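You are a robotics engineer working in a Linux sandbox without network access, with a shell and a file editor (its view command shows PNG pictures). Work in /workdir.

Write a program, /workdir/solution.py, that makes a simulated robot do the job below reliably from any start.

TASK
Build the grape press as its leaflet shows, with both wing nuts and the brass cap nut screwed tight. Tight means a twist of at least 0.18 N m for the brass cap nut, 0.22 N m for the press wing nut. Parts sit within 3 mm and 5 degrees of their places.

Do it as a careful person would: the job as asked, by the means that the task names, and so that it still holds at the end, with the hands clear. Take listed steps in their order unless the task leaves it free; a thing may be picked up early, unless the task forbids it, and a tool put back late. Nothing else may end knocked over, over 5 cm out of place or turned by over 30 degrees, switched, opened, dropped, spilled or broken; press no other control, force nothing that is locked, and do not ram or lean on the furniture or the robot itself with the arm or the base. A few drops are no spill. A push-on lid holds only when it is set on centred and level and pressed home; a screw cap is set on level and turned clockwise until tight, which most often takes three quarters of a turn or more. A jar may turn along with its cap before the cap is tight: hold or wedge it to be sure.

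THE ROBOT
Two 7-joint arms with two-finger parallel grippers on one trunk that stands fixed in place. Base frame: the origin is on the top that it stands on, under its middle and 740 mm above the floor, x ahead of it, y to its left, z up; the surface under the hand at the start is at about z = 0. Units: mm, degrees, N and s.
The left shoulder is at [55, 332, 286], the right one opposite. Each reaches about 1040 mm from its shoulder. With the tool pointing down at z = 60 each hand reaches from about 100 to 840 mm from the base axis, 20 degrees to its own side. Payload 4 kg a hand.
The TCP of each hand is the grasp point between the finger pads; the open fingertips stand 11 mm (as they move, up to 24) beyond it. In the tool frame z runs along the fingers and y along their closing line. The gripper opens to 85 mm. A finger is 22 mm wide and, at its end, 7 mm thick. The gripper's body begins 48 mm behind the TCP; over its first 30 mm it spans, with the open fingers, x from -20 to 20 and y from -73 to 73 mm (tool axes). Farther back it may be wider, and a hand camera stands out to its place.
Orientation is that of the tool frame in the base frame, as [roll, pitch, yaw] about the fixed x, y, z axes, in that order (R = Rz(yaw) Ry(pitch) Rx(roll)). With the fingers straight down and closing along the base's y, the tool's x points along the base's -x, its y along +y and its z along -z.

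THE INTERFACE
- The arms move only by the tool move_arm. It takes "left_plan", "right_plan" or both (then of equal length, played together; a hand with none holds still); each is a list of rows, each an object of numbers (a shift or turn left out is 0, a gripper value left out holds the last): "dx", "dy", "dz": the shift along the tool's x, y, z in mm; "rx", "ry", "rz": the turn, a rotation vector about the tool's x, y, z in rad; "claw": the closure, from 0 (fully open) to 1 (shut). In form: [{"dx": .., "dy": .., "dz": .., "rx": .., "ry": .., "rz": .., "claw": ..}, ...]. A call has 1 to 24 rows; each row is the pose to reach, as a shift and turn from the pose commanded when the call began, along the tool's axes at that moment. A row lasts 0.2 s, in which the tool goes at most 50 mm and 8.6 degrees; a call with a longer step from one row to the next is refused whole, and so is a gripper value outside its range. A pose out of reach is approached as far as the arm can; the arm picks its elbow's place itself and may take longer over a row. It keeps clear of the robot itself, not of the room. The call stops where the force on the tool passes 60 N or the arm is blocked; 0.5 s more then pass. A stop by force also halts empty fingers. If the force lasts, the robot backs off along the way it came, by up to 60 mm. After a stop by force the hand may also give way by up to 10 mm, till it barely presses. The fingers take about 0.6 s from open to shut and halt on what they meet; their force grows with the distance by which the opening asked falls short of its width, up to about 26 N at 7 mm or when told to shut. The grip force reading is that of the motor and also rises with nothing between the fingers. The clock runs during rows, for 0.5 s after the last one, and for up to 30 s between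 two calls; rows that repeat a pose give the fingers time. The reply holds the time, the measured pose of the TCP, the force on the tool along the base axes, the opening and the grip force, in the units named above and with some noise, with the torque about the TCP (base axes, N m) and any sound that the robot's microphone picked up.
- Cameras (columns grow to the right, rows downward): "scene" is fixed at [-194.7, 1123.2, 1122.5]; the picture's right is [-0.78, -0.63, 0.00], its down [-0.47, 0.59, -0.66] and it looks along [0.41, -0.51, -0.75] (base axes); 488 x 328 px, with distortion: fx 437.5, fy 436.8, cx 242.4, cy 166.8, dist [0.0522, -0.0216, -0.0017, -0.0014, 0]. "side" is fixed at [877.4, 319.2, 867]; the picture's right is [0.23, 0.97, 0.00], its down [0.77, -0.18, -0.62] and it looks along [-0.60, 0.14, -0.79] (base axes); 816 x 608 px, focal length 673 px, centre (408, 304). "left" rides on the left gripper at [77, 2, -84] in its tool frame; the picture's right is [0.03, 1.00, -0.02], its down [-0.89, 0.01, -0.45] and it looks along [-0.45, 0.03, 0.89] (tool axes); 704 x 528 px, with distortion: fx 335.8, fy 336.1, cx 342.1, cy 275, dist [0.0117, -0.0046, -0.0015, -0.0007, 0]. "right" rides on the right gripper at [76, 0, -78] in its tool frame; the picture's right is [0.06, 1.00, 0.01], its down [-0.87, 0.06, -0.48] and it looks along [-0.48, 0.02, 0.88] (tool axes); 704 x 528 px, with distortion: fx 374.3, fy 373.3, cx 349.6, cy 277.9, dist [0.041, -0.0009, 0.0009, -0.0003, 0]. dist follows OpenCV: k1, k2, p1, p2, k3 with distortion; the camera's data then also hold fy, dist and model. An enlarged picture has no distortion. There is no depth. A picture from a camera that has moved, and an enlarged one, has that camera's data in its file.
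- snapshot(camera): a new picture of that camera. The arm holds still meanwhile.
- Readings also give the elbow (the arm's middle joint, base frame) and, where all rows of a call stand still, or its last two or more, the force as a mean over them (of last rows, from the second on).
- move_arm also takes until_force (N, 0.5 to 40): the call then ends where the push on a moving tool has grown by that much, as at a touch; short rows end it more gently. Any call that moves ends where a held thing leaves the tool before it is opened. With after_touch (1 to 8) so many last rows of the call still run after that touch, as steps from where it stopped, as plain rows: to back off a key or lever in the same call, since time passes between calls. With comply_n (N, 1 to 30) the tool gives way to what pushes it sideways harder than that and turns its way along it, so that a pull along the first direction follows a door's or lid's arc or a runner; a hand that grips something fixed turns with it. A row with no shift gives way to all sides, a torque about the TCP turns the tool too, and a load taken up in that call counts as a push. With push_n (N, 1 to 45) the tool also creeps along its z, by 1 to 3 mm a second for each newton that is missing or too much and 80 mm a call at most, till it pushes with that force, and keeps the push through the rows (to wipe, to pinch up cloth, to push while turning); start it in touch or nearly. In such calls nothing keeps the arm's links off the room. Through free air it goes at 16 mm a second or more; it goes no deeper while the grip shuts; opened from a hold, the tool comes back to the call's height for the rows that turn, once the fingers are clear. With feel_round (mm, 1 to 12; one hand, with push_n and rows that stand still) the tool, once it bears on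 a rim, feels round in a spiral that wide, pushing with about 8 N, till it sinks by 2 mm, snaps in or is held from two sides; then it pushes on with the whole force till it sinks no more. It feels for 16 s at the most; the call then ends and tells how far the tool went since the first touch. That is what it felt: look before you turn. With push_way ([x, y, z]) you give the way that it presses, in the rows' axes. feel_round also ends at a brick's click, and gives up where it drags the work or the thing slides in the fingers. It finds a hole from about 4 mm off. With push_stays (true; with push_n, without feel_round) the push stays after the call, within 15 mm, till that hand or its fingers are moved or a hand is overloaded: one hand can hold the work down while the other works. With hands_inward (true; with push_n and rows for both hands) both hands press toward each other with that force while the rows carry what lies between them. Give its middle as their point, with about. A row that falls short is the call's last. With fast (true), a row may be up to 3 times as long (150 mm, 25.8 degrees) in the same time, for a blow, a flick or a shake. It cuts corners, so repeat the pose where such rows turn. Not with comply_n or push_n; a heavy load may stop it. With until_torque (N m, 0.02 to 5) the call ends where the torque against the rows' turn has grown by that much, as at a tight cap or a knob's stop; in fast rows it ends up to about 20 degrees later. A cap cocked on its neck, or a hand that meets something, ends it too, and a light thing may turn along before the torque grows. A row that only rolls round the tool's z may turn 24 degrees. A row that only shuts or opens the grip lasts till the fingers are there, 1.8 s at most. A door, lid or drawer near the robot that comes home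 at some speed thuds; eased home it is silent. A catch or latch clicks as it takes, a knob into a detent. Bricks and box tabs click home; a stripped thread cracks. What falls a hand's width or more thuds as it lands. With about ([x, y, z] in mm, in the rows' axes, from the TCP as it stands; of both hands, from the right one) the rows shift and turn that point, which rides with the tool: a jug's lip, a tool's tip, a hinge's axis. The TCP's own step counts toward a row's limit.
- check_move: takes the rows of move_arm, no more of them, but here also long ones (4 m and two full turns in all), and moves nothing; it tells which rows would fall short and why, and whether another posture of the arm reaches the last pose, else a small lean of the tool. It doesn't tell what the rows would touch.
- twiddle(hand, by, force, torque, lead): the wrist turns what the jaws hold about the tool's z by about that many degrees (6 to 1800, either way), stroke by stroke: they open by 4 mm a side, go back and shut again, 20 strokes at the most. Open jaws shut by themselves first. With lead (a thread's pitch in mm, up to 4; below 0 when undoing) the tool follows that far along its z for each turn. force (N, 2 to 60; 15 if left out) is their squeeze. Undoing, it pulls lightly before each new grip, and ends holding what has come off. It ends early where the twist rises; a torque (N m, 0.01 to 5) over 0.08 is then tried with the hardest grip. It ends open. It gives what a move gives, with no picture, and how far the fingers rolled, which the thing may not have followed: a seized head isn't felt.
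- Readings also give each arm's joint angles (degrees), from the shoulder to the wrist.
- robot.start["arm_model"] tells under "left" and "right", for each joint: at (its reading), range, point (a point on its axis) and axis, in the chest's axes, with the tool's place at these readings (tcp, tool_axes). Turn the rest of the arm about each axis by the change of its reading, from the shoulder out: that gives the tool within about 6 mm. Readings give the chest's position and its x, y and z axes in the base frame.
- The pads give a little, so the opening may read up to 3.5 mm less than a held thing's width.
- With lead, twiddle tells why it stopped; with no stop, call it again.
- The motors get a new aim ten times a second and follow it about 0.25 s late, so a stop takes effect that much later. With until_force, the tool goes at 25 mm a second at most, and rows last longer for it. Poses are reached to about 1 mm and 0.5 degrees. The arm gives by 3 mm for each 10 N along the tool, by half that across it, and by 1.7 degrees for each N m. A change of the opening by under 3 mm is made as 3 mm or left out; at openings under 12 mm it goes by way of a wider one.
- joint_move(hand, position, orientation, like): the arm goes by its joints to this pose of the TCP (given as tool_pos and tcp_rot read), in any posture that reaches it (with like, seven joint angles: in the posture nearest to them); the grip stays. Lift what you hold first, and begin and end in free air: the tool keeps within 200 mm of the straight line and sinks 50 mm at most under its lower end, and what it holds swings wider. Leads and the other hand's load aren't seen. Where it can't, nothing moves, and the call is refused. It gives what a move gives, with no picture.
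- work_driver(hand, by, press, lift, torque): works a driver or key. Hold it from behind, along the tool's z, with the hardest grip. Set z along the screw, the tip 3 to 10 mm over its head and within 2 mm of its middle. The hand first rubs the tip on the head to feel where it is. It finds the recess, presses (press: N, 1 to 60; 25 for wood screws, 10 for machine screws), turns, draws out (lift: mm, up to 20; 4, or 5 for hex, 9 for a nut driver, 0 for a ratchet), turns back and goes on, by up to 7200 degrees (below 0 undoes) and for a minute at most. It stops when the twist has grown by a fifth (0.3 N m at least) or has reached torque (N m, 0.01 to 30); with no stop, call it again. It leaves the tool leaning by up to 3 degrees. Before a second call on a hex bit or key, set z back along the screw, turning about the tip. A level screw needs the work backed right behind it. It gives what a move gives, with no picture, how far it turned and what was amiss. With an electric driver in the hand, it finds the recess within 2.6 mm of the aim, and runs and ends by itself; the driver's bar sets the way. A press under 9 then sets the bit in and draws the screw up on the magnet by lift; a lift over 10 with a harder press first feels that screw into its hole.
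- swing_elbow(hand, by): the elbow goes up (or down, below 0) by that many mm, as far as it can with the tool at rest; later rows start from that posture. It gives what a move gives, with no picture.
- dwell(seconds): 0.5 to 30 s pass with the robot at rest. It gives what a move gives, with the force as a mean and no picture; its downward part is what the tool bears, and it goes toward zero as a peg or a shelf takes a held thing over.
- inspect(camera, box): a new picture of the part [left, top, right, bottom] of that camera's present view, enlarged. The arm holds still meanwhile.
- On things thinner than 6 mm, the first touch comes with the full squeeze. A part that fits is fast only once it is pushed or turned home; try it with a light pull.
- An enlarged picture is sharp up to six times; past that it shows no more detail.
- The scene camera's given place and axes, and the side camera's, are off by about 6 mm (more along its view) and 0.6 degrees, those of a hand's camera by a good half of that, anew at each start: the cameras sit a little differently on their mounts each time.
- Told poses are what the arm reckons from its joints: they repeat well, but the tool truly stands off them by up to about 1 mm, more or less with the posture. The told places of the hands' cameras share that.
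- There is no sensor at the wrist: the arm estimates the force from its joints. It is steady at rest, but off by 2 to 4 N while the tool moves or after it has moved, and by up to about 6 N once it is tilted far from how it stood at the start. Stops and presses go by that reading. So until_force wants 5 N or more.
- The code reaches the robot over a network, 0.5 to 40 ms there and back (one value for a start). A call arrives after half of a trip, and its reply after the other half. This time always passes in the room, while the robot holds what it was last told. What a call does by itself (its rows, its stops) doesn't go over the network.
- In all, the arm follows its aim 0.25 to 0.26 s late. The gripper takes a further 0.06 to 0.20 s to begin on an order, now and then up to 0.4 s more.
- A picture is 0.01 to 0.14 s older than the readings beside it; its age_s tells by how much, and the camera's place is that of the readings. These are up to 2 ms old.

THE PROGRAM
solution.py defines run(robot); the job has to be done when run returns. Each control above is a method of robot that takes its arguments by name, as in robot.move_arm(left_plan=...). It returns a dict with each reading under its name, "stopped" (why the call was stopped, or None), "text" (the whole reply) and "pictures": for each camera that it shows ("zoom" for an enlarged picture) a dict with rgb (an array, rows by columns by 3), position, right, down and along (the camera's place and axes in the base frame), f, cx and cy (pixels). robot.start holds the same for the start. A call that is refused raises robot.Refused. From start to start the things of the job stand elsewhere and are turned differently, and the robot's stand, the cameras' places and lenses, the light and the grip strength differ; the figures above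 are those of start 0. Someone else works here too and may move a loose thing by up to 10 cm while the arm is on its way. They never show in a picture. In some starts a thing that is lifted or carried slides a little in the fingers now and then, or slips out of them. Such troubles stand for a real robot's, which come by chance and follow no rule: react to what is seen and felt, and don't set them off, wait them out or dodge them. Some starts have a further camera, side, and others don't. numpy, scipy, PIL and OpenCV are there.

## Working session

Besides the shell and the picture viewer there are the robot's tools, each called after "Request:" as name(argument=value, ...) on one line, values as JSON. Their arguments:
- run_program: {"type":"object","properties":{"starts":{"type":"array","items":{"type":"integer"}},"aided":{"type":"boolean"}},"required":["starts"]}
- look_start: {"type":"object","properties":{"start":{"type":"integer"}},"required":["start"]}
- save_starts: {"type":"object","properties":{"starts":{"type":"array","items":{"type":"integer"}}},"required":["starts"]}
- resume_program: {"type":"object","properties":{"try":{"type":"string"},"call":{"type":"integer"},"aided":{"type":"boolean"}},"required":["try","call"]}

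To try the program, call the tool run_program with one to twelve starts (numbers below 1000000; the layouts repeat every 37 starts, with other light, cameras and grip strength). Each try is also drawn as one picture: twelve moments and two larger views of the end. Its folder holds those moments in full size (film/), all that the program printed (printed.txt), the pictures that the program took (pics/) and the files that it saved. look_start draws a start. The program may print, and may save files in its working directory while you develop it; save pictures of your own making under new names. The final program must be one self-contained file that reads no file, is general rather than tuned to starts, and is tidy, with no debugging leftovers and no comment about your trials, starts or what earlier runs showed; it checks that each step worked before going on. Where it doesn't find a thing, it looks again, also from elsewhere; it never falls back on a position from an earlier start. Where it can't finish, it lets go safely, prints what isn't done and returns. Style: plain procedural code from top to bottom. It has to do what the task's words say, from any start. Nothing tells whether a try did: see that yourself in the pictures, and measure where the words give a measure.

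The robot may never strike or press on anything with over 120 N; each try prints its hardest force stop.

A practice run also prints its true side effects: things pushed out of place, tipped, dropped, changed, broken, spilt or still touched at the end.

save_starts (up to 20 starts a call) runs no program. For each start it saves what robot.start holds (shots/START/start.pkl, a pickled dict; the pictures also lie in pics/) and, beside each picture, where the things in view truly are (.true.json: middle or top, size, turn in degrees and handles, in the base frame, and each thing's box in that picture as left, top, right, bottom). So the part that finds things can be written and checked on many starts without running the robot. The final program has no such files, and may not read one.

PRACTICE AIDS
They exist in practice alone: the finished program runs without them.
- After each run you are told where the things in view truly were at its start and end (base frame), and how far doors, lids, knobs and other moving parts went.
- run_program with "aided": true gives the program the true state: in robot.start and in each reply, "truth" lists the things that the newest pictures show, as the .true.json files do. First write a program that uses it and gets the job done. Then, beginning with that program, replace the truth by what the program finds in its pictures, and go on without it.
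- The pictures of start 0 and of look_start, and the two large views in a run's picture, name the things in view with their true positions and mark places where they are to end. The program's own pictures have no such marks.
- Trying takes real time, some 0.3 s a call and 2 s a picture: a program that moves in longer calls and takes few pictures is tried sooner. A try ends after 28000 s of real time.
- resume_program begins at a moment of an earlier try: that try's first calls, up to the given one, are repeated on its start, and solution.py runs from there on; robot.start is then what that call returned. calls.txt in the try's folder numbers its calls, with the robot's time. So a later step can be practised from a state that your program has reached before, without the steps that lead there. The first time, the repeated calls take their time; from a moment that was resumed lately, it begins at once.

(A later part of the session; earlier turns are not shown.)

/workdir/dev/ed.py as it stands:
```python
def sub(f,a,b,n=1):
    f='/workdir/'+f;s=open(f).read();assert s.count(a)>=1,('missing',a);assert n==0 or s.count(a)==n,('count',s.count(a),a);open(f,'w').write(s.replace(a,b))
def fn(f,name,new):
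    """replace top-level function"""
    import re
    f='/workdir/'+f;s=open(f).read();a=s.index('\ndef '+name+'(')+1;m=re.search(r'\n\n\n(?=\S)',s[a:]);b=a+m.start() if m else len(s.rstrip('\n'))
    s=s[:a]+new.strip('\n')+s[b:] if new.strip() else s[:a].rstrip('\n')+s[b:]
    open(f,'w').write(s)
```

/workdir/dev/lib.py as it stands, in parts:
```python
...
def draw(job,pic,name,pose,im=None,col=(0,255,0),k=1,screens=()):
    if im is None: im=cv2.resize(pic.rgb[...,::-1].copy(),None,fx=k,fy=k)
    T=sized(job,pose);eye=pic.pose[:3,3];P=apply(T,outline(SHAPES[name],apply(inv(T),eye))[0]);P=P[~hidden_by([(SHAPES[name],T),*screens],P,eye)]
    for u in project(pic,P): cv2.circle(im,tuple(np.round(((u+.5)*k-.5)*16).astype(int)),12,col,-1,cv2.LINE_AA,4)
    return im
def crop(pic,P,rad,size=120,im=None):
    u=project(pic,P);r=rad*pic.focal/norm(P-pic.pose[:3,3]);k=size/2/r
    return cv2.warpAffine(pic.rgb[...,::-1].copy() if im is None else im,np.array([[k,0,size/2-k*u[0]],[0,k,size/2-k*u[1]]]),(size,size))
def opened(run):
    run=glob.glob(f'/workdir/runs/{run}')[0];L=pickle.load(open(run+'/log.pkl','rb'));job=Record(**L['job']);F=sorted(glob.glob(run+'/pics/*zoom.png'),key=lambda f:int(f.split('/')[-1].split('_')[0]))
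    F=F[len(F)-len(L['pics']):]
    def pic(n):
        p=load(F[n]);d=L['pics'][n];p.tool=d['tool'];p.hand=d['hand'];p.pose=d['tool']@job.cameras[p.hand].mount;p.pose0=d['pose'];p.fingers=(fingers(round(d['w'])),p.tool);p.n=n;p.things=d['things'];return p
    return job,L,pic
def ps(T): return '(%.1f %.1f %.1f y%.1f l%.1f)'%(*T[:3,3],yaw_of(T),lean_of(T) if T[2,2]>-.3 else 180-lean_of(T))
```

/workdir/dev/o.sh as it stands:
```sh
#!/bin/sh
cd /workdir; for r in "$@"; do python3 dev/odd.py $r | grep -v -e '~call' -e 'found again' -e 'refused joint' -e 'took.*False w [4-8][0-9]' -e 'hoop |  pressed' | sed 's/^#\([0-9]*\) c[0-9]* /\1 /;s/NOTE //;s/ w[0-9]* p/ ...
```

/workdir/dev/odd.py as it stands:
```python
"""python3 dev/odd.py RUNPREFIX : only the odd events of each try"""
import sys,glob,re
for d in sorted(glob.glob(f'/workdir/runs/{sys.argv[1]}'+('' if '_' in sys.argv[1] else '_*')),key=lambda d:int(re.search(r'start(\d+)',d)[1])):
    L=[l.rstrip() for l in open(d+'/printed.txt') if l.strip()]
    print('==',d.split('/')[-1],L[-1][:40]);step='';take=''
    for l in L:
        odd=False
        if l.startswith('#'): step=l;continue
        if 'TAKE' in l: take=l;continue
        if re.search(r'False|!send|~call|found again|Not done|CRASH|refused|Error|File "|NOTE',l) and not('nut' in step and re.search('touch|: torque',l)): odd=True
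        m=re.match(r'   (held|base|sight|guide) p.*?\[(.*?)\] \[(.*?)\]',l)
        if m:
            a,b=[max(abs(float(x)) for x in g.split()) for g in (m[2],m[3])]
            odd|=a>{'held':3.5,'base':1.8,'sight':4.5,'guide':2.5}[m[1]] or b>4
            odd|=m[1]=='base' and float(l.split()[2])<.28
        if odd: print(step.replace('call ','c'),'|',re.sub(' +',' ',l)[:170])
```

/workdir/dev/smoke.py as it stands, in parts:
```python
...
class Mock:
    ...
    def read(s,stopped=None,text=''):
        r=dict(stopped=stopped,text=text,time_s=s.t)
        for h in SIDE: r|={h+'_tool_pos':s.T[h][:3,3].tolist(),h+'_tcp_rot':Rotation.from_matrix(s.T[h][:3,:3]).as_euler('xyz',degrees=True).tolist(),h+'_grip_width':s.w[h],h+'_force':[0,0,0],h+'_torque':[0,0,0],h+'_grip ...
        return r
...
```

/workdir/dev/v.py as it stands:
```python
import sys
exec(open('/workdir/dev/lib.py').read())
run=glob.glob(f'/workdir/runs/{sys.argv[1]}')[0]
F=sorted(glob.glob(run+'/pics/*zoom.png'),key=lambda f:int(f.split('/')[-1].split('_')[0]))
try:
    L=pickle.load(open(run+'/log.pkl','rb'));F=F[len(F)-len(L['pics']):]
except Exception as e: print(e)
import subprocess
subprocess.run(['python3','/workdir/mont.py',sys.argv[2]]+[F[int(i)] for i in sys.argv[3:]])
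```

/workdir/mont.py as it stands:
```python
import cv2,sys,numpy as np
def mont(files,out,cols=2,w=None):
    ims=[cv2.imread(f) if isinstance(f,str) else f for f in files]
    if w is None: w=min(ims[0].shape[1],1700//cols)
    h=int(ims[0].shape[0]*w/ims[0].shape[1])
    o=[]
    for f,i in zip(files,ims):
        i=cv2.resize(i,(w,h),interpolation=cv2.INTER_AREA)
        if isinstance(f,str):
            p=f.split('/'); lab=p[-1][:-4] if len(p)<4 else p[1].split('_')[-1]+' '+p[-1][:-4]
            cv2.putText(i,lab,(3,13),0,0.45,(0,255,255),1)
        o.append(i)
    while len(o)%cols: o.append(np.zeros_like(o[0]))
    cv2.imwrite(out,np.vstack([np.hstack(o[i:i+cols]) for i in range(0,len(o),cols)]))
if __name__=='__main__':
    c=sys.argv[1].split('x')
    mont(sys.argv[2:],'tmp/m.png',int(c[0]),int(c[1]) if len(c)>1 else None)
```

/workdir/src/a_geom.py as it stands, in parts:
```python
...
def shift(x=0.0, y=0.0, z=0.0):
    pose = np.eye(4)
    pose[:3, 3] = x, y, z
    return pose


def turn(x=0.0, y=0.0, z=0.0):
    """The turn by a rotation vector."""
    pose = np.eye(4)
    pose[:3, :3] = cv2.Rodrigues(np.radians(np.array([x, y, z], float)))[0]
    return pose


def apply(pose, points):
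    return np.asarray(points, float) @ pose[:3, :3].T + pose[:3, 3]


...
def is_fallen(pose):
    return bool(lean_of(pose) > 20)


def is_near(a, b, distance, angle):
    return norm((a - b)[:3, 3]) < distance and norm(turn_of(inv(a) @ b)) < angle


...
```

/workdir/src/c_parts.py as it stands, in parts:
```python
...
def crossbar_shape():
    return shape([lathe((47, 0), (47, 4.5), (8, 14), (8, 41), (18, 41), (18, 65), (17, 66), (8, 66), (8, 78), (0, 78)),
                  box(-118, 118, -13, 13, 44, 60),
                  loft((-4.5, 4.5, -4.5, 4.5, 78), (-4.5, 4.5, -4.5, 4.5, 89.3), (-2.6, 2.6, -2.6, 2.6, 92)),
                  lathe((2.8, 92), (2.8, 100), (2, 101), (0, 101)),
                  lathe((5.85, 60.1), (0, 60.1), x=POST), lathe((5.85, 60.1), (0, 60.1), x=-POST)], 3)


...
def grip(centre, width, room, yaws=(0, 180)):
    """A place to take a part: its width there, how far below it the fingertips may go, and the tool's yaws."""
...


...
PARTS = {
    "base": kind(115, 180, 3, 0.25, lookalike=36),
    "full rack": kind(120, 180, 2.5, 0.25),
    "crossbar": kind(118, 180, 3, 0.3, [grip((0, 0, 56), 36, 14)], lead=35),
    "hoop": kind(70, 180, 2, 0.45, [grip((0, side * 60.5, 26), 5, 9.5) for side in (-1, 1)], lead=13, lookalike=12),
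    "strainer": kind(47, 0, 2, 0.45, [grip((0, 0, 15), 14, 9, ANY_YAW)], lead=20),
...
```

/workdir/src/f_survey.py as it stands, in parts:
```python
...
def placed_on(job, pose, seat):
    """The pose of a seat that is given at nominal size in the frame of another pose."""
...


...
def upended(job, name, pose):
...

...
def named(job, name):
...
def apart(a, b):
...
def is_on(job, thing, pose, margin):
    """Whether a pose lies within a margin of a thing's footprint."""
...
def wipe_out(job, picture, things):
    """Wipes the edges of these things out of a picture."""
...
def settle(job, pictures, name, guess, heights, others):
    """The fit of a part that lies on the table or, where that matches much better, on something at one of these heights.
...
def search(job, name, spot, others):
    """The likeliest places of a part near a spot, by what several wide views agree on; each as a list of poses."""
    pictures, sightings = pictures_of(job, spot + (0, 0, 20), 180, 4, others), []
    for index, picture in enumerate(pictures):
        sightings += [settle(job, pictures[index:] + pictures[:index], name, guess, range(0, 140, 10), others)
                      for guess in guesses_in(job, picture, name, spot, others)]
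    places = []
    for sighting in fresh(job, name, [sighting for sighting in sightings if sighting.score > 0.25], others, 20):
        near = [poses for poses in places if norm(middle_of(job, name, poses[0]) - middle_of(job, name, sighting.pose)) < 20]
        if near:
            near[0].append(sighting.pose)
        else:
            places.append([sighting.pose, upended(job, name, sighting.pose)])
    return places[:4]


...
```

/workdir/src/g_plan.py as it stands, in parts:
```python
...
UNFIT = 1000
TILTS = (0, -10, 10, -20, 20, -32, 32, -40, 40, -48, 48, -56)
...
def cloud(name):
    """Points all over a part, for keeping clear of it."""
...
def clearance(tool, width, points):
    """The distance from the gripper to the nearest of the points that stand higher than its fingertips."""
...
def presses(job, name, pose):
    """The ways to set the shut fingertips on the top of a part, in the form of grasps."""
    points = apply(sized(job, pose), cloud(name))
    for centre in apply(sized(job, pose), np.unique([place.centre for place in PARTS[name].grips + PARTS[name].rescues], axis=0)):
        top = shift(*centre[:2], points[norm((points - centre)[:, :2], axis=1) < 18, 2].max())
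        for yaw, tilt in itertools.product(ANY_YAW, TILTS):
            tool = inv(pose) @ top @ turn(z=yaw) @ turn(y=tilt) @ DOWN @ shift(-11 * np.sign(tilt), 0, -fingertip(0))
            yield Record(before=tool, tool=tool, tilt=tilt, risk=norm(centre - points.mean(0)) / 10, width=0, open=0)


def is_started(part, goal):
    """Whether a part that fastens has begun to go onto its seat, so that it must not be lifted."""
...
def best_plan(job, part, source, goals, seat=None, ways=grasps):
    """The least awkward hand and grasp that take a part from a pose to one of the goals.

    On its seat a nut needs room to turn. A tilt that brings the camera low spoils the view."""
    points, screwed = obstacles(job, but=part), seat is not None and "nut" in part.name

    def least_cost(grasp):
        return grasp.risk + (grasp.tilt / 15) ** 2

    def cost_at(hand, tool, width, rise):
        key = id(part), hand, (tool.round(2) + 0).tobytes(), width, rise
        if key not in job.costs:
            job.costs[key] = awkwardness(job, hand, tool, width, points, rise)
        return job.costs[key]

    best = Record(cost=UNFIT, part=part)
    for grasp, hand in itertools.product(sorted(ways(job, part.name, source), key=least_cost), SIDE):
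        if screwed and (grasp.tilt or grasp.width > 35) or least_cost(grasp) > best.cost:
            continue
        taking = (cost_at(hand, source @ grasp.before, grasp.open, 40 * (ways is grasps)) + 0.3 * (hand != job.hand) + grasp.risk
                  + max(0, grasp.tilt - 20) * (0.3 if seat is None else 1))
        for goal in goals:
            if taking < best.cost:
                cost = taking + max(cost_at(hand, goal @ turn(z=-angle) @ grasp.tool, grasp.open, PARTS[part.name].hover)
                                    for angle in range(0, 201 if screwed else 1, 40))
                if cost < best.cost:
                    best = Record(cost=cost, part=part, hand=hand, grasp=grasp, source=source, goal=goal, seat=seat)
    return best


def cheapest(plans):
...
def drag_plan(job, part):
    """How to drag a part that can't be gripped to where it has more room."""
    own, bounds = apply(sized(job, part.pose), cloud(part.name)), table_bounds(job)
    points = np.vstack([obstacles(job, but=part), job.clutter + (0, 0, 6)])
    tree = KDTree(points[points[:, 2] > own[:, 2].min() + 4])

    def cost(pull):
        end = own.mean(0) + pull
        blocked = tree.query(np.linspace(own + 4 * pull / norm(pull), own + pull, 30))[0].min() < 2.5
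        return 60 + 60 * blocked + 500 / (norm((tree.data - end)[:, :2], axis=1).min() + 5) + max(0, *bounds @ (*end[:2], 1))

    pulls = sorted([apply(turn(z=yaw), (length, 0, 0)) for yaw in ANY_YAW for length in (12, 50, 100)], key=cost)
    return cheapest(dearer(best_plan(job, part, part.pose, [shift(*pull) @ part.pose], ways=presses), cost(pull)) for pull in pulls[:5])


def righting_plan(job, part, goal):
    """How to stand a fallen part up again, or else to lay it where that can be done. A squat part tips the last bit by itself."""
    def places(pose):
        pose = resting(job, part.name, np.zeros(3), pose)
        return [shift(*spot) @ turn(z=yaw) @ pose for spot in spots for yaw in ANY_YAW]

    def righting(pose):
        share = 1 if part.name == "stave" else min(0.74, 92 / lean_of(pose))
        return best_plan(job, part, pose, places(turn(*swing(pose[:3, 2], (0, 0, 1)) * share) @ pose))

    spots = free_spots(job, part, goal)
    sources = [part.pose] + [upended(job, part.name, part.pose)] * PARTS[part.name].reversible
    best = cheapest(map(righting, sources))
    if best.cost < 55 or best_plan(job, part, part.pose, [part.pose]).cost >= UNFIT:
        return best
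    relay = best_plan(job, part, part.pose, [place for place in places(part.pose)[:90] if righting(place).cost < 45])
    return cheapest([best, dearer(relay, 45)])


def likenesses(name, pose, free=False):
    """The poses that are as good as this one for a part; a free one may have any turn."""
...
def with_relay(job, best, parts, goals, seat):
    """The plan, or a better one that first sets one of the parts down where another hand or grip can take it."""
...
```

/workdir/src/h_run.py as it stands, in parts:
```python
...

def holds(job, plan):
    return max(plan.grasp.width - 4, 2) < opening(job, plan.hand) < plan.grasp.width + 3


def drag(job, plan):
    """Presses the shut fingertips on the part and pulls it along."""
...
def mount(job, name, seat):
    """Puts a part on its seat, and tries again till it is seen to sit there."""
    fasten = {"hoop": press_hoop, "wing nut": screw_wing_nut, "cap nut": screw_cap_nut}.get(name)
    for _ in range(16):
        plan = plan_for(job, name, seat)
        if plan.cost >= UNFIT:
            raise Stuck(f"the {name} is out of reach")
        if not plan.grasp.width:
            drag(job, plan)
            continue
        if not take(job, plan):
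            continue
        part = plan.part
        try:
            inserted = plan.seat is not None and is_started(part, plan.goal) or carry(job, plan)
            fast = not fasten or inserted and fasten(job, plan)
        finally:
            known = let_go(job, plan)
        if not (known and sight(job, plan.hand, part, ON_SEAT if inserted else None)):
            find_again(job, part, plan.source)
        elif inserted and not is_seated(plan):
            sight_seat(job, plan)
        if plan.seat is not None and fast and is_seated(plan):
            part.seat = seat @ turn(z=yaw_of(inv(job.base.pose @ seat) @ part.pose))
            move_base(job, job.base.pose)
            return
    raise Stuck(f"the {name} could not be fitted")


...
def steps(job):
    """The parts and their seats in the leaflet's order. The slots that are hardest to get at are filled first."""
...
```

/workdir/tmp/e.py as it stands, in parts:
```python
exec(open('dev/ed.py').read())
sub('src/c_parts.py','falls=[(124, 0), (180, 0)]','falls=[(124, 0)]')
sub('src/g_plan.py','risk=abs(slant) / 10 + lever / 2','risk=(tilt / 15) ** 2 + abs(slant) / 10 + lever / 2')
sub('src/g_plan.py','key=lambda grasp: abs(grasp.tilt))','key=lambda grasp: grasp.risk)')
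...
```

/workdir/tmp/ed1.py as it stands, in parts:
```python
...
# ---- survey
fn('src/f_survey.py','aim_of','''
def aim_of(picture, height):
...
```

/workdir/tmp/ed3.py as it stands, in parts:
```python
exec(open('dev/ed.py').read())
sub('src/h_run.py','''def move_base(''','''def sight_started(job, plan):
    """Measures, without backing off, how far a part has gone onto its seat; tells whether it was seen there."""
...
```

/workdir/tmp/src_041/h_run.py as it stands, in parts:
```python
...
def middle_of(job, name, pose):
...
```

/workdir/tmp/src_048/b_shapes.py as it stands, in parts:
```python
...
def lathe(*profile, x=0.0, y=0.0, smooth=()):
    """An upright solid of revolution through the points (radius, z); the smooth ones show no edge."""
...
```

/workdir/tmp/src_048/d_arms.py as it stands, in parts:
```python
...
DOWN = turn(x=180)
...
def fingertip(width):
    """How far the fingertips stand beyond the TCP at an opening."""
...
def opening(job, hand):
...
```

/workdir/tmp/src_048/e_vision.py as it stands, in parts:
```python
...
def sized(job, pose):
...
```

```bash
cd /workdir && W=130 dev/o.sh 051_start76 051_start80 051_start81 051_start82 051_start84 | grep -v -e 'INJECTED' -e '^12 crossbar.*search' | head -60
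```

```text
== 051_start76 [t1083 p151] END
0 strainer | [t221 p35] search [ 185. -193.] p32 0.01 [ 186 -193 -4] L0
0 strainer | [t280 p42] search [ 274. -113.] p35 0.68/0.9 [ 259 -102 -4] L0 p39 0.70/0.9 [ 259 -101 -2] L0
0 strainer | held p46 0.49 sh 0.92 [-2.5 0.2 -0.5] [ 1.5 14.7 -0. ] w -0.0
4 stave | [t502 p71] search [324. 229.] p68 0.49/0.9 [324 229 50] L0
11 hoop | [t808 p118] search [ 489. -187.] p115 0.01 [ 488 -186 2] L0
11 hoop | [t877 p125] search [374. -89.] p118 0.71 [ 395 -101 1] L0 p122 0.71 [ 395 -101 1] L0
12 crossbar | left 7 row 5: the held thing left the tool (526.0 271.2 266.7 y-35.9 l0.3)
12 crossbar | sight p134 False 0.08 sh 1.00 [-8.5 -2.2 0.2] [ 0. -0. -0.9]
13 washer | Not done, as dev: end. Still to be fitted: handle, wing nut, wing nut, washer, washer, cap nut
== 051_start80 [t1279 p162] END
0 strainer | [t250 p37] search [ 122. -178.] p34 0.01 [ 123 -178 1] L0
0 strainer | [t344 p44] search [323. -63.] p37 0.59 [316 -72 52] L0 p41 0.62 [316 -72 51] L0
1 stave | [t455 p55] search [170. 185.] p52 0.10/0.8 [166 187 46] L0
1 stave | [t530 p62] search [328. -2.] p55 0.57 [231 -57 3] L90 p59 0.47 [231 -57 2] L90
11 hoop | [t1016 p130] search [ 560. -212.] p127 0.01 [ 561 -211 8] L0
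11 hoop | [t1081 p137] search [ 509. -162.] p130 0.72 [ 497 -174 8] L0 p134 0.73 [ 497 -174 8] L0
13 washer | Not done, as dev: end. Still to be fitted: handle, wing nut, wing nut, washer, washer, cap nut
== 051_start81 [t1384 p173] END
0 strainer | [t243 p35] search [ 133. -210.] p32 0.01 [ 128 -209 -4] L0
0 strainer | [t321 p42] search [ 261. -174.] p35 0.66/0.9 [ 256 -179 -3] L0 p39 0.79 [ 256 -179 -3] L0
9 stave | [t724 p101] search [202. 206.] p98 0.12/0.8 [202 198 46] L18
9 stave | [t804 p108] search [293. 97.] p101 0.49/0.6 [409 255 -3] L90 p105 0.62 [409 256 -3] L90
9 stave | sight p110 False 0.12 sh 1.00 [-1.1 -3.3 0.9] [ 0.5 -0.7 2.6]
9 stave | [t868 p114] search [387. 212.] p111 0.61 [428 254 -4] L91
10 stave | sight p123 True 0.53 sh 0.90 [ 1.7 0.4 -0.1] [-4.5 -0.9 -1. ]
11 hoop | [t1037 p134] search [ 565. -144.] p131 0.01 [ 561 -141 3] L0
11 hoop | [t1099 p141] search [ 432. -115.] p134 0.72 [ 463 -115 2] L0 p138 0.73 [ 463 -115 2] L0
== 051_start82 [t1543 p193] END
0 strainer | took t197.1 False w 14.3 0.0 [0.3, -1.1, 0.1]
0 strainer | sight p36 False 0.02 sh 1.00 [ 7.3 -8. -0.1] [-0. -0. -0.]
0 strainer | [t250 p40] search [ 204. -141.] p37 0.02 [ 206 -141 -5] L0
0 strainer | [t336 p47] search [ 204. -141.] p40 0.64 [142 -98 -4] L0 p44 0.71 [143 -98 -3] L0
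0 strainer | [t407 p52] search [142. -98.] p49 0.02 [140 -98 -5] L0
0 strainer | [t459 p59] search [292. 24.] p52 0.58 [291 14 47] L1 p56 0.75 [292 15 44] L0
7 stave | held p105 0.36 sh 0.75 [ 1. -0.5 0.1] [ 0.4 -0.7 4.4] w -0.1
7 stave | left 9 until_force row 8: touch (272.4 14.0 123.3 y-41.3 l0.9)
9 stave | [t864 p121] search [485. 350.] p118 0.11/0.9 [486 357 39] L0
9 stave | [t944 p128] search [415. 179.] p121 0.31 [448 248 38] L0 p125 0.47 [448 249 38] L179
11 hoop | sight p142 False 0.24 sh 0.97 [13.5 -9.5 -0.4] [ 3. 5.5 -40.5]
11 hoop | [t1080 p146] search [ 398. -201.] p143 0.02 [ 397 -202 2] L0
11 hoop | [t1108 p150] search [305. 58.] p146 0.15/0.6 [312 56 85] L6
11 hoop | [t1138 p154] search [125. 58.] p150 0.11/0.5 [288 79 22] L10
11 hoop | [t1201 p161] search [ 305. -122.] p154 0.76/0.7 [ 488 -154 1] L0 p158 0.78 [ 488 -154 1] L0
== 051_start84 [t1553 p190] END
0 strainer | sight p34 False 0.08 sh 0.98 [-2.7 -0.3 0.2] [ 0.1 -0.7 -0. ]
0 strainer | [t231 p38] search [ 74. -142.] p35 0.02 [ 68 -145 -2] L0
0 strainer | [t303 p45] search [ 282. -119.] p38 0.53 [ 262 -130 50] L6 p42 0.59 [ 261 -131 40] L173
0 strainer | left 7 until_force row 6: touch (261.0 -131.1 66.6 y29.5 l0.5)
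0 strainer | took t345.3 False w 13.8 0.1 [1.2, 0.9, 1.5]
0 strainer | left 8 until_force row 6: touch (262.0 -130.9 66.4 y-147.3 l2.3)
0 strainer | took t393.3 False w 13.8 0.0 [0.7, 0.9, -2.9]
0 strainer | sight p47 False 0.08 sh 1.00 [-3.3 -6.5 -0.2] [ 1. 0.9 -0.8]
0 strainer | [t516 p58] search [ 261. -130.] p51 0.47 [ 282 -117 27] L1 p55 0.81 [ 282 -117 26] L0
0 strainer | left 7 row 5: the held thing left the tool (282.4 -115.8 245.4 y-4.1 l0.4)
3 stave | [t729 p84] search [246. 153.] p81 0.17/0.9 [243 143 48] L16
3 stave | [t804 p91] search [260. 71.] p84 0.53/0.8 [388 70 -1] L91 p88 0.62 [388 70 -2] L90
11 hoop | [t1189 p147] search [ 387. -354.] p144 0.01 [ 386 -354 4] L0
11 hoop | [t1213 p151] search [ 296. -152.] p147 0.15/0.5 [ 272 -118 78] L10
11 hoop | [t1271 p158] search [ 296. -332.] p151 0.80/0.8 [ 432 -374 4] L0 p155 0.79 [ 432 -374 4] L0
```

```bash
cd /workdir && awk '/^#11/,/^#12/' runs/051_start78/printed.txt | grep -e TAKE -e sight -e took -e guide | cut -c1-170 | tail -n +5 | head -24; grep -h -A3 'TAKE stave.*l[89][0-9]\.[0-9]) [lr]' runs/04[78]_*/printed.txt runs/051*/printed.txt | grep 'took.*True' | awk '{print $5}' | sort -n | tr '\n' ' '; python3 dev/v.py 051_start81 3x420 156 157 158 >/dev/null 2>&1; grep -n 'NOTE search' runs/051_start8[124]/printed.txt | tail -0; W=150 dev/o.sh 051_start81 051_start82 051_start84 | grep '^12' | cut -c1-120 | awk 'NR%8<=3' | head -12
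```

```text
[t2611 w3256 p228] TAKE hoop (416.7 -71.5 27.2 y109.2 l22.2) left cost 32.6 w 5 tilt 10 (480.8 -61.6 61.9 y-70.3 l10.0) -> (357.2 -233.1 45.0 y159.5 l6.4)
   sight p228 True 0.73 sh 0.96 [ 0.2  0.  -0.6] [-0.4  0.7  0.6]
   guide p229 0.74 sh 0.76 [-0.4 -0.2 -0.3] [ 0.  -0.  -0.1]
   took t2632.1 False w 13.7 0.0 [-1.8, 0.2, -0.4]
[t2632 w3276 p230] TAKE hoop (416.5 -71.1 26.8 y109.8 l21.6) right cost 32.8 w 5 tilt -10 (480.2 -60.5 62.1 y110.0 l10.0) -> (379.3 -237.2 45.0 y-0.0 l6.0)
   sight p230 True 0.77 sh 0.92 [ 3.   0.8 -1.5] [ 1.  -0.1 -3.4]
   guide p231 0.67 sh 0.49 [0.1 0.1 0.1] [-0.  -0.2 -0. ]
   took t2664.9 False w 13.7 0.0 [0.3, 1.3, -0.7]
[t2665 w3324 p232] TAKE hoop (414.6 -68.3 26.5 y106.1 l21.7) right cost 32.9 w 5 tilt 10 (479.6 -60.6 59.4 y-72.8 l10.0) -> (436.7 -145.7 44.4 y-63.2 l6.0)
   sight p232 True 0.73 sh 0.95 [-0.6 -0.5  0.2] [ 0.4 -0.3 -0.5]
   guide p233 0.76 sh 0.69 [ 1.1 -0.3  0.1] [-0.1  0.1 -0.5]
   took t2690.0 False w 13.2 0.2 [-0.1, -0.8, 0.5]
[t2690 w3344 p234] TAKE hoop (415.2 -68.7 26.4 y105.6 l22.1) right cost 34.3 w 5 tilt -10 (359.8 -98.2 65.9 y106.9 l10.0) -> (435.9 -145.7 46.3 y-63.6 l6.3)
   sight p234 True 0.76 sh 0.86 [ 1.1 -0.9  0.1] [-0.1  0.3 -1.5]
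   guide p235 0.71 sh 0.59 [ 0.1  0.2 -0.3] [ 0.2 -0.   0.1]
   took t2714.0 False w 14.0 0.1 [1.5, 1.8, 1.2]
[t2714 w3365 p236] TAKE hoop (415.8 -67.4 26.9 y104.0 l21.8) left cost 34.5 w 5 tilt -10 (481.3 -61.6 58.7 y105.5 l10.0) -> (318.5 -156.9 44.2 y-105.1 l6.0)
   sight p236 True 0.78 sh 0.91 [-0.3 -1.8 -0.3] [0.2 0.1 0.9]
   guide p237 0.72 sh 0.62 [-0.1  0.   0.5] [ 0.3 -0.   0. ]
   took t2744.9 False w 14.3 0.0 [-0.4, -0.3, -0.6]
[t2745 w3392 p238] TAKE hoop (417.5 -67.1 26.4 y105.0 l21.7) left cost 35.3 w 5 tilt 20 (362.5 -97.6 65.8 y-73.5 l20.0) -> (324.3 -203.4 46.3 y-64.2 l4.2)
   sight p238 True 0.76 sh 0.94 [ 0.1 -0.7  0.2] [ 0.5 -0.1 -0.9]
   guide p239 0.71 sh 0.78 [-0.3 -0.1 -0.1] [-0.1  0.1 -0.1]
   took t2766.9 True w -0.1 22.4 [-1.4, -0.3, -0.4]
-0.3 -0.2 -0.2 -0.2 -0.1 -0.1 -0.1 -0.1 -0.1 -0.0 -0.0 -0.0 0.0 0.0 0.0 0.0 0.1 0.1 0.1 0.1 0.1 0.2 0.2 0.2 0.2 0.2 0.2 0.2 0.2 0.2 0.3 0.3 0.4 0.4 0.4 0.4 0.5 0.5 0.8 1.8 12 crossbar | right 24 INJECTED drop (319.8 98.9 360.0 y8.2 l0.1)
12 crossbar | [t1185 p153] search [293. 212.] p150 0.03 [293 213 37] L0
12 crossbar | [t1215 p157] search [320. 99.] p153 0.05 [279 138 36] L0
12 crossbar | GAVE UP dev: too many searches
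12 crossbar | Not done, as dev: too many searches. Still to be fitted: crossbar, handle, wing nut, wing nut, washer, was
12 crossbar | right 17 INJECTED drop (289.5 180.0 360.1 y21.2 l0.1)
12 crossbar | [t1323 p173] search [291. 302.] p170 0.04 [300 300 34] L0
12 crossbar | [t1526 p193] search [469. 180.] p189 0.04 [441 165 34] L0
12 crossbar | GAVE UP dev: too many searches
12 crossbar | Not done, as dev: too many searches. Still to be fitted: crossbar, handle, wing nut, wing nut, washer, was
12 crossbar | right 7 INJECTED drop (373.8 -68.3 360.0 y73.3 l0.4)
12 crossbar | [t1507 p186] search [374. 112.] p182 0.04/0.9 [450 31 37] L0
```

```bash
cd /workdir && grep -h 'took.*True' runs/04[178]_*/printed.txt runs/051*/printed.txt | awk '{print $5}' | sort -n | sed -n '1,4p;$p' | tr '\n' ' '; grep -h '   held p' runs/04[178]_*/printed.txt runs/051*/printed.txt | awk '{print $NF}' | sort -n | sed -n '1,6p;$p' | tr '\n' ' '; python3 - <<'E'
exec(open('dev/ed.py').read())
sub('src/c_parts.py','[grip((0, 0, 56), 36, 14)], lead=35),','''[grip((0, 0, 56), 36, 14)], lead=35,
                     falls=[(115.6, -3), (115.6, 3)], rescues=[grip((0, 0, 27.5), 16, 14, (90, 270))]),''')
sub('src/f_survey.py','places.append([sighting.pose, upended(job, name, sighting.pose)])','places.append([sighting.pose] + [upended(job, name, sighting.pose)] * (PARTS[name].radius < 30))')
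fn('src/g_plan.py','grasps','''
def top_at(points, spot):
    return points[norm((points - spot)[:, :2], axis=1) < 18, 2].max()


def grasp_at(job, place, frame, tilt, room, play, slant=0, risk=0):
    """A grasp, with the tool's pose in the part's frame before and after the pads have taken out its slant."""
    width = place.width * job.size
    inset = min(room / (np.cos(np.radians(tilt)) + abs(np.sin(np.radians(tilt)))), 13)
    corner = max(0, 11 - inset) * np.clip(tilt / 25, -1, 1)
    reach = turn(y=tilt) @ DOWN @ shift(-corner, 0, inset - fingertip(width))
    return Record(before=frame @ turn(x=-slant) @ reach, tool=frame @ reach, tilt=tilt, slant=slant, centre=frame[:3, 3],
                  width=width, open=round(width + play), risk=risk + 2.5 * (14 - play))


def grasps(job, name, pose):
    """All the ways to take a part that stands upright."""
    for place, tilt, play in itertools.product(PARTS[name].grips, TILTS, (14, 6)):
        for yaw in place.yaws:
            yield grasp_at(job, place, shift(*place.centre * job.size) @ turn(z=yaw), tilt, place.room * job.size, play)


def rescues(job, name, pose):
    """All the ways to take a fallen part with a level closing line: as deep as may be, or else just by its top."""
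    points = apply(sized(job, pose), cloud(name))
    floor = max(points[:, 2].min(), job.base.pose[2, 3])
    for place in PARTS[name].grips + PARTS[name].rescues:
        centre = apply(sized(job, pose), place.centre)
        lever = norm((centre - middle_of(job, name, pose))[:2])
        for yaw, tilt in itertools.product(place.yaws, TILTS):
            x, y, z, _ = (pose @ turn(z=yaw))[2]
            frame = shift(*place.centre * job.size) @ turn(z=yaw) @ turn(y=np.degrees(np.arctan2(x, z)))
            slant = np.degrees(np.arctan2(y, np.hypot(x, z)))
            depths = (floor + 0.5, 14, 0), (floor + 0.5, 6, 0), (top_at(points, centre) - 5, 8, 10 + 2 * abs(tilt))
            for level, play, risk in depths if abs(slant) < 30 else ():
                grasp = grasp_at(job, place, frame, tilt, centre[2] - level, play, slant, risk + abs(slant) / 10 + lever / 2)
                if PARTS[name].radius < 30 or clearance(pose @ grasp.before, grasp.open, points) > 0:
                    yield grasp
''')
sub('src/g_plan.py','shift(*centre[:2], points[norm((points - centre)[:, :2], axis=1) < 18, 2].max())','shift(*centre[:2], top_at(points, centre))')
sub('src/g_plan.py','40 * (ways is grasps)','40 * (ways is not presses)')
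sub('src/g_plan.py','''        blocked = tree.query(np.linspace(own + 4 * pull / norm(pull), own + pull, 30))[0].min() < 2.5
        return 60 + 60 * blocked + 500''','''        if tree.query(np.linspace(own + 4 * pull / norm(pull), own + pull, 30))[0].min() < 2.5 or own[:, 2].min() > job.base.pose[2, 3] + 5:
            return UNFIT
        return 60 + 500''')
sub('src/g_plan.py','''"""How to drag a part that can't be gripped to where it has more room."""''','''"""How to drag a part that can't be gripped over the bare table, to where it has more room."""''')
sub('src/g_plan.py','* share) @ pose))','* share) @ pose), ways=rescues)')
sub('src/g_plan.py','best_plan(job, part, part.pose, [part.pose]).cost','best_plan(job, part, part.pose, [part.pose], ways=rescues).cost')
sub('src/g_plan.py','if righting(place).cost < 45])','if righting(place).cost < 45], ways=rescues)')
fn('src/g_plan.py','plan_for','''
def fitting_plan(job, parts, goals, seat):
    """How to bring one of these upright parts to a seat. Those that stand in the way of others come first."""
    def urgency(part):
        return min([apart(part.pose, other.pose) for other in parts if other is not part] + [apart(part.pose, job.base.pose) - 90, 35])

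    plans = []
    for part in sorted(parts, key=urgency):
        plans.append(best_plan(job, part, part.pose, goals, seat))
        if plans[-1].cost < 7:
            break
    return with_relay(job, cheapest(plans), parts, goals, seat)


def plan_for(job, name, seat):
    """How to bring a loose part to a seat, or a step nearer to it. A fallen part comes first, unless it is hard to get at."""
    def or_drag(plan):
        return plan if plan.cost < 70 else cheapest([plan, drag_plan(job, plan.part)])

    goal, job.costs = placed_on(job, job.base.pose, seat), {}
    goals, loose = likenesses(name, goal, "nut" in name), [thing for thing in named(job, name) if thing.seat is None]
    loose = [part for part in loose if is_on(job, job.base, shift(*middle_of(job, name, part.pose)), 0)] or loose
    plans = [or_drag(righting_plan(job, part, goal)) for part in loose if is_fallen(part.pose)]
    upright = [part for part in loose if not is_fallen(part.pose)]
    if not upright or any(plan.cost < 90 for plan in plans):
        return cheapest(plans)
    for part in upright:
        if is_started(part, goal):
            return best_plan(job, part, part.pose, [end for end in goals if "nut" in name or is_near(end, part.pose, 16, 95)], seat)
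    return cheapest(plans + [or_drag(fitting_plan(job, upright, goals, seat))])
''')
sub('src/h_run.py','return max(plan.grasp.width - 4, 2) < opening(job, plan.hand) < plan.grasp.width + 3','return max(plan.grasp.width - 3, 2) < opening(job, plan.hand) < plan.grasp.width + 3 + abs(plan.grasp.slant) / 3')
E
cat > dev/t19.py <<'E'
"""offline search: RUN name firstpic x y"""
exec(open('/workdir/dev/lib.py').read())
job,L,pic=opened(sys.argv[1]);name=sys.argv[2];n=int(sys.argv[3]);spot=np.array([float(sys.argv[4]),float(sys.argv[5]),job.base.pose[2,3]])
part=[t for t in named(job,name) if t.seat is None][0];others=[t for t in job.things if t is not part]
def pictures_of(job,point,radius,count,known):
    P=[pic(n+i) for i in range(4)]
    for p in P: wipe_out(job,p,known)
    return P
t=time.time();S=search(job,name,spot,others);P=pictures_of(job,0,0,0,others)
for poses in S: print([(ps(T),round(settle(job,P,name,T,(0,),others).score,2)) for T in poses[:3]])
print('%.0fs'%(time.time()-t))
if S:
    part.pose=S[0][0];cv2.imwrite('/workdir/tmp/m_%s.png'%sys.argv[1],np.hstack([crop(p,middle_of(job,name,part.pose),150,330,draw(job,p,name,part.pose)) for p in P[:2]]))
    t=time.time();p=plan_for(job,*[s for s in steps(job) if s[0]==name][0]);print('%.0fs cost %.0f'%(time.time()-t,p.cost),*((p.hand,p.grasp.tilt,p.grasp.open,ps(p.goal),ps(p.goal@p.grasp.tool)) if p.cost<UNFIT else ()))
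E
grep -h 'NOTE search' runs/051_start8[24]/printed.txt | tail -16 | cut -c1-60 | tr '\n' ' '
(timeout 500 python3 dev/t19.py 051_start81 crossbar 153 320 99 > tmp/a.txt 2>&1 &); timeout 500 python3 dev/t19.py 051_start82 crossbar 173 289 180; sleep 20; cat tmp/a.txt
```

```text
-2.0 -2.0 -2.0 -1.9 1.8 -2.0 -1.9 -1.9 -1.9 -1.9 -1.8 0.8 [t1481 w1562 p189]   NOTE search [289. 360.] p185 0.08/1.0 [ [t1526 w1607 p193]   NOTE search [469. 180.] p189 0.04/1.0 [ [t231 w226 p38]   NOTE search [  74. -142.] p35 0.02/1.0 [   [t303 w303 p45]   NOTE search [ 282. -119.] p38 0.53/1.0 [ 2 [t516 w932 p58]   NOTE search [ 261. -130.] p51 0.47/1.0 [ 2 [t729 w1144 p84]   NOTE search [246. 153.] p81 0.17/0.9 [243 [t804 w1244 p91]   NOTE search [260.  71.] p84 0.53/0.8 [388 [t1189 w1653 p147]   NOTE search [ 387. -354.] p144 0.01/1.0 [t1213 w1684 p151]   NOTE search [ 296. -152.] p147 0.15/0.5 [t1271 w1739 p158]   NOTE search [ 296. -332.] p151 0.80/0.8 [t1362 w1869 p170]   NOTE search [504. -20.] p167 0.01/1.0 [ [t1398 w1908 p174]   NOTE search [374. -68.] p170 0.04/0.8 [ [t1442 w1947 p178]   NOTE search [194. -68.] p174 0.05/0.7 [ [t1473 w1983 p182]   NOTE search [ 374. -248.] p178 0.04/0.6 [t1507 w2020 p186]   NOTE search [374. 112.] p182 0.04/0.9 [ [t1535 w2053 p190]   NOTE search [554. -68.] p186 0.05/0.6 [ [('(277.8 313.1 34.5 y137.2 l64.4)', np.float64(0.48))]
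157s
1s cost 32 left -32 29 (294.6 318.2 13.5 y-136.6 l30.1) (291.4 320.6 42.1 y-44.6 l53.6)
[('(325.0 253.3 34.6 y173.3 l64.3)', np.float64(0.41))]
151s
8s cost 65 right 0 0 (357.1 215.0 34.6 y173.3 l64.3) (359.4 239.0 99.5 y10.0 l0.0)
```

```bash
cd /workdir && python3 - <<'E'
import re,glob,collections,cv2,numpy as np
D=collections.defaultdict(list)
for f in glob.glob('runs/04[178]_*/printed.txt')+glob.glob('runs/051*/printed.txt'):
    for l in open(f):
        m=re.search(r'TAKE (.*?) \(.* w (\d+) ',l)
        if m: k=(m[1],int(m[2])>(35 if 'wing' in m[1] else 20 if m[1]=='stave' else 99))
        m=re.search(r'took.*True w (\S+)',l)
        if m: D[k].append(float(m[1]))
print({k:(len(v),min(v),round(np.median(v),1),max(v)) for k,v in D.items()})
cv2.imwrite('tmp/m.png',np.hstack([cv2.imread(f'tmp/m_051_start{n}.png') for n in (81,82)]))
E
```

```text
{('strainer', False): (40, -0.3, np.float64(-0.0), 0.2), ('stave', True): (132, -0.2, np.float64(0.1), 1.8), ('stave', False): (261, -0.3, np.float64(0.0), 0.3), ('hoop', False): (39, -0.3, np.float64(0.0), 0.4), ('crossbar', False): (33, -0.3, np.float64(0.0), 0.3), ('washer', False): (57, -2.0, np.float64(-0.6), 0.2), ('wing nut', False): (65, -0.6, np.float64(-0.3), 0.2), ('wing nut', True): (11, -0.4, np.float64(-0.1), 0.3), ('handle', False): (21, 0.3, np.float64(0.5), 0.7), ('cap nut', False): (30, -0.7, np.float64(-0.2), 0.2)}
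```

View /workdir/tmp/m.png

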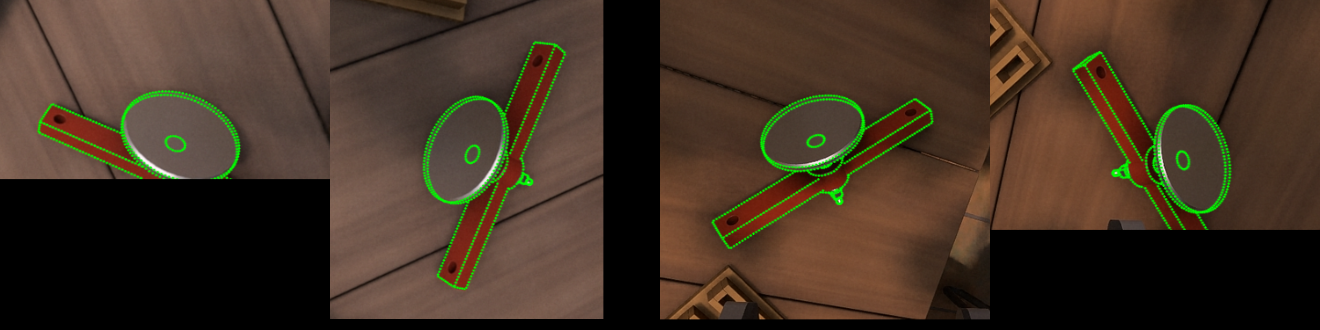

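```bash
cd /workdir && python3 - <<'E'
exec(open('dev/ed.py').read())
sub('src/c_parts.py','lathe((47, 0), (47, 4.5)','lathe((0, 0), (47, 0), (47, 4.5)')
fn('src/h_run.py','holds','''
def holds(job, plan):
    width = plan.grasp.width
    return max(0.7 * width, width - 4) < opening(job, plan.hand) < width + 3 + abs(plan.grasp.slant) / 3
''')
E
cat > dev/x_short.py <<'E'

_DROPS=lambda r:[1,2,3,4,4];_LAST=4
_st0=steps
def steps(job):
    S=_st0(job);return S[:4]+S[12:13]
E
./mk.sh dev/x_log.py && timeout 300 python3 dev/smoke.py 041_start19 2>&1 | grep -v '^ *$' | tail -2 | cut -c1-200; ./mk.sh dev/x_inj.py dev/x_short.py dev/x_log.py
```

```text
1788 solution.py
   tight True rose to the torque asked for
   sight p122 True 0.60 sh 1.00 [ 0. -0.  0.] [ 0.  0. -0.]
1833 solution.py
```

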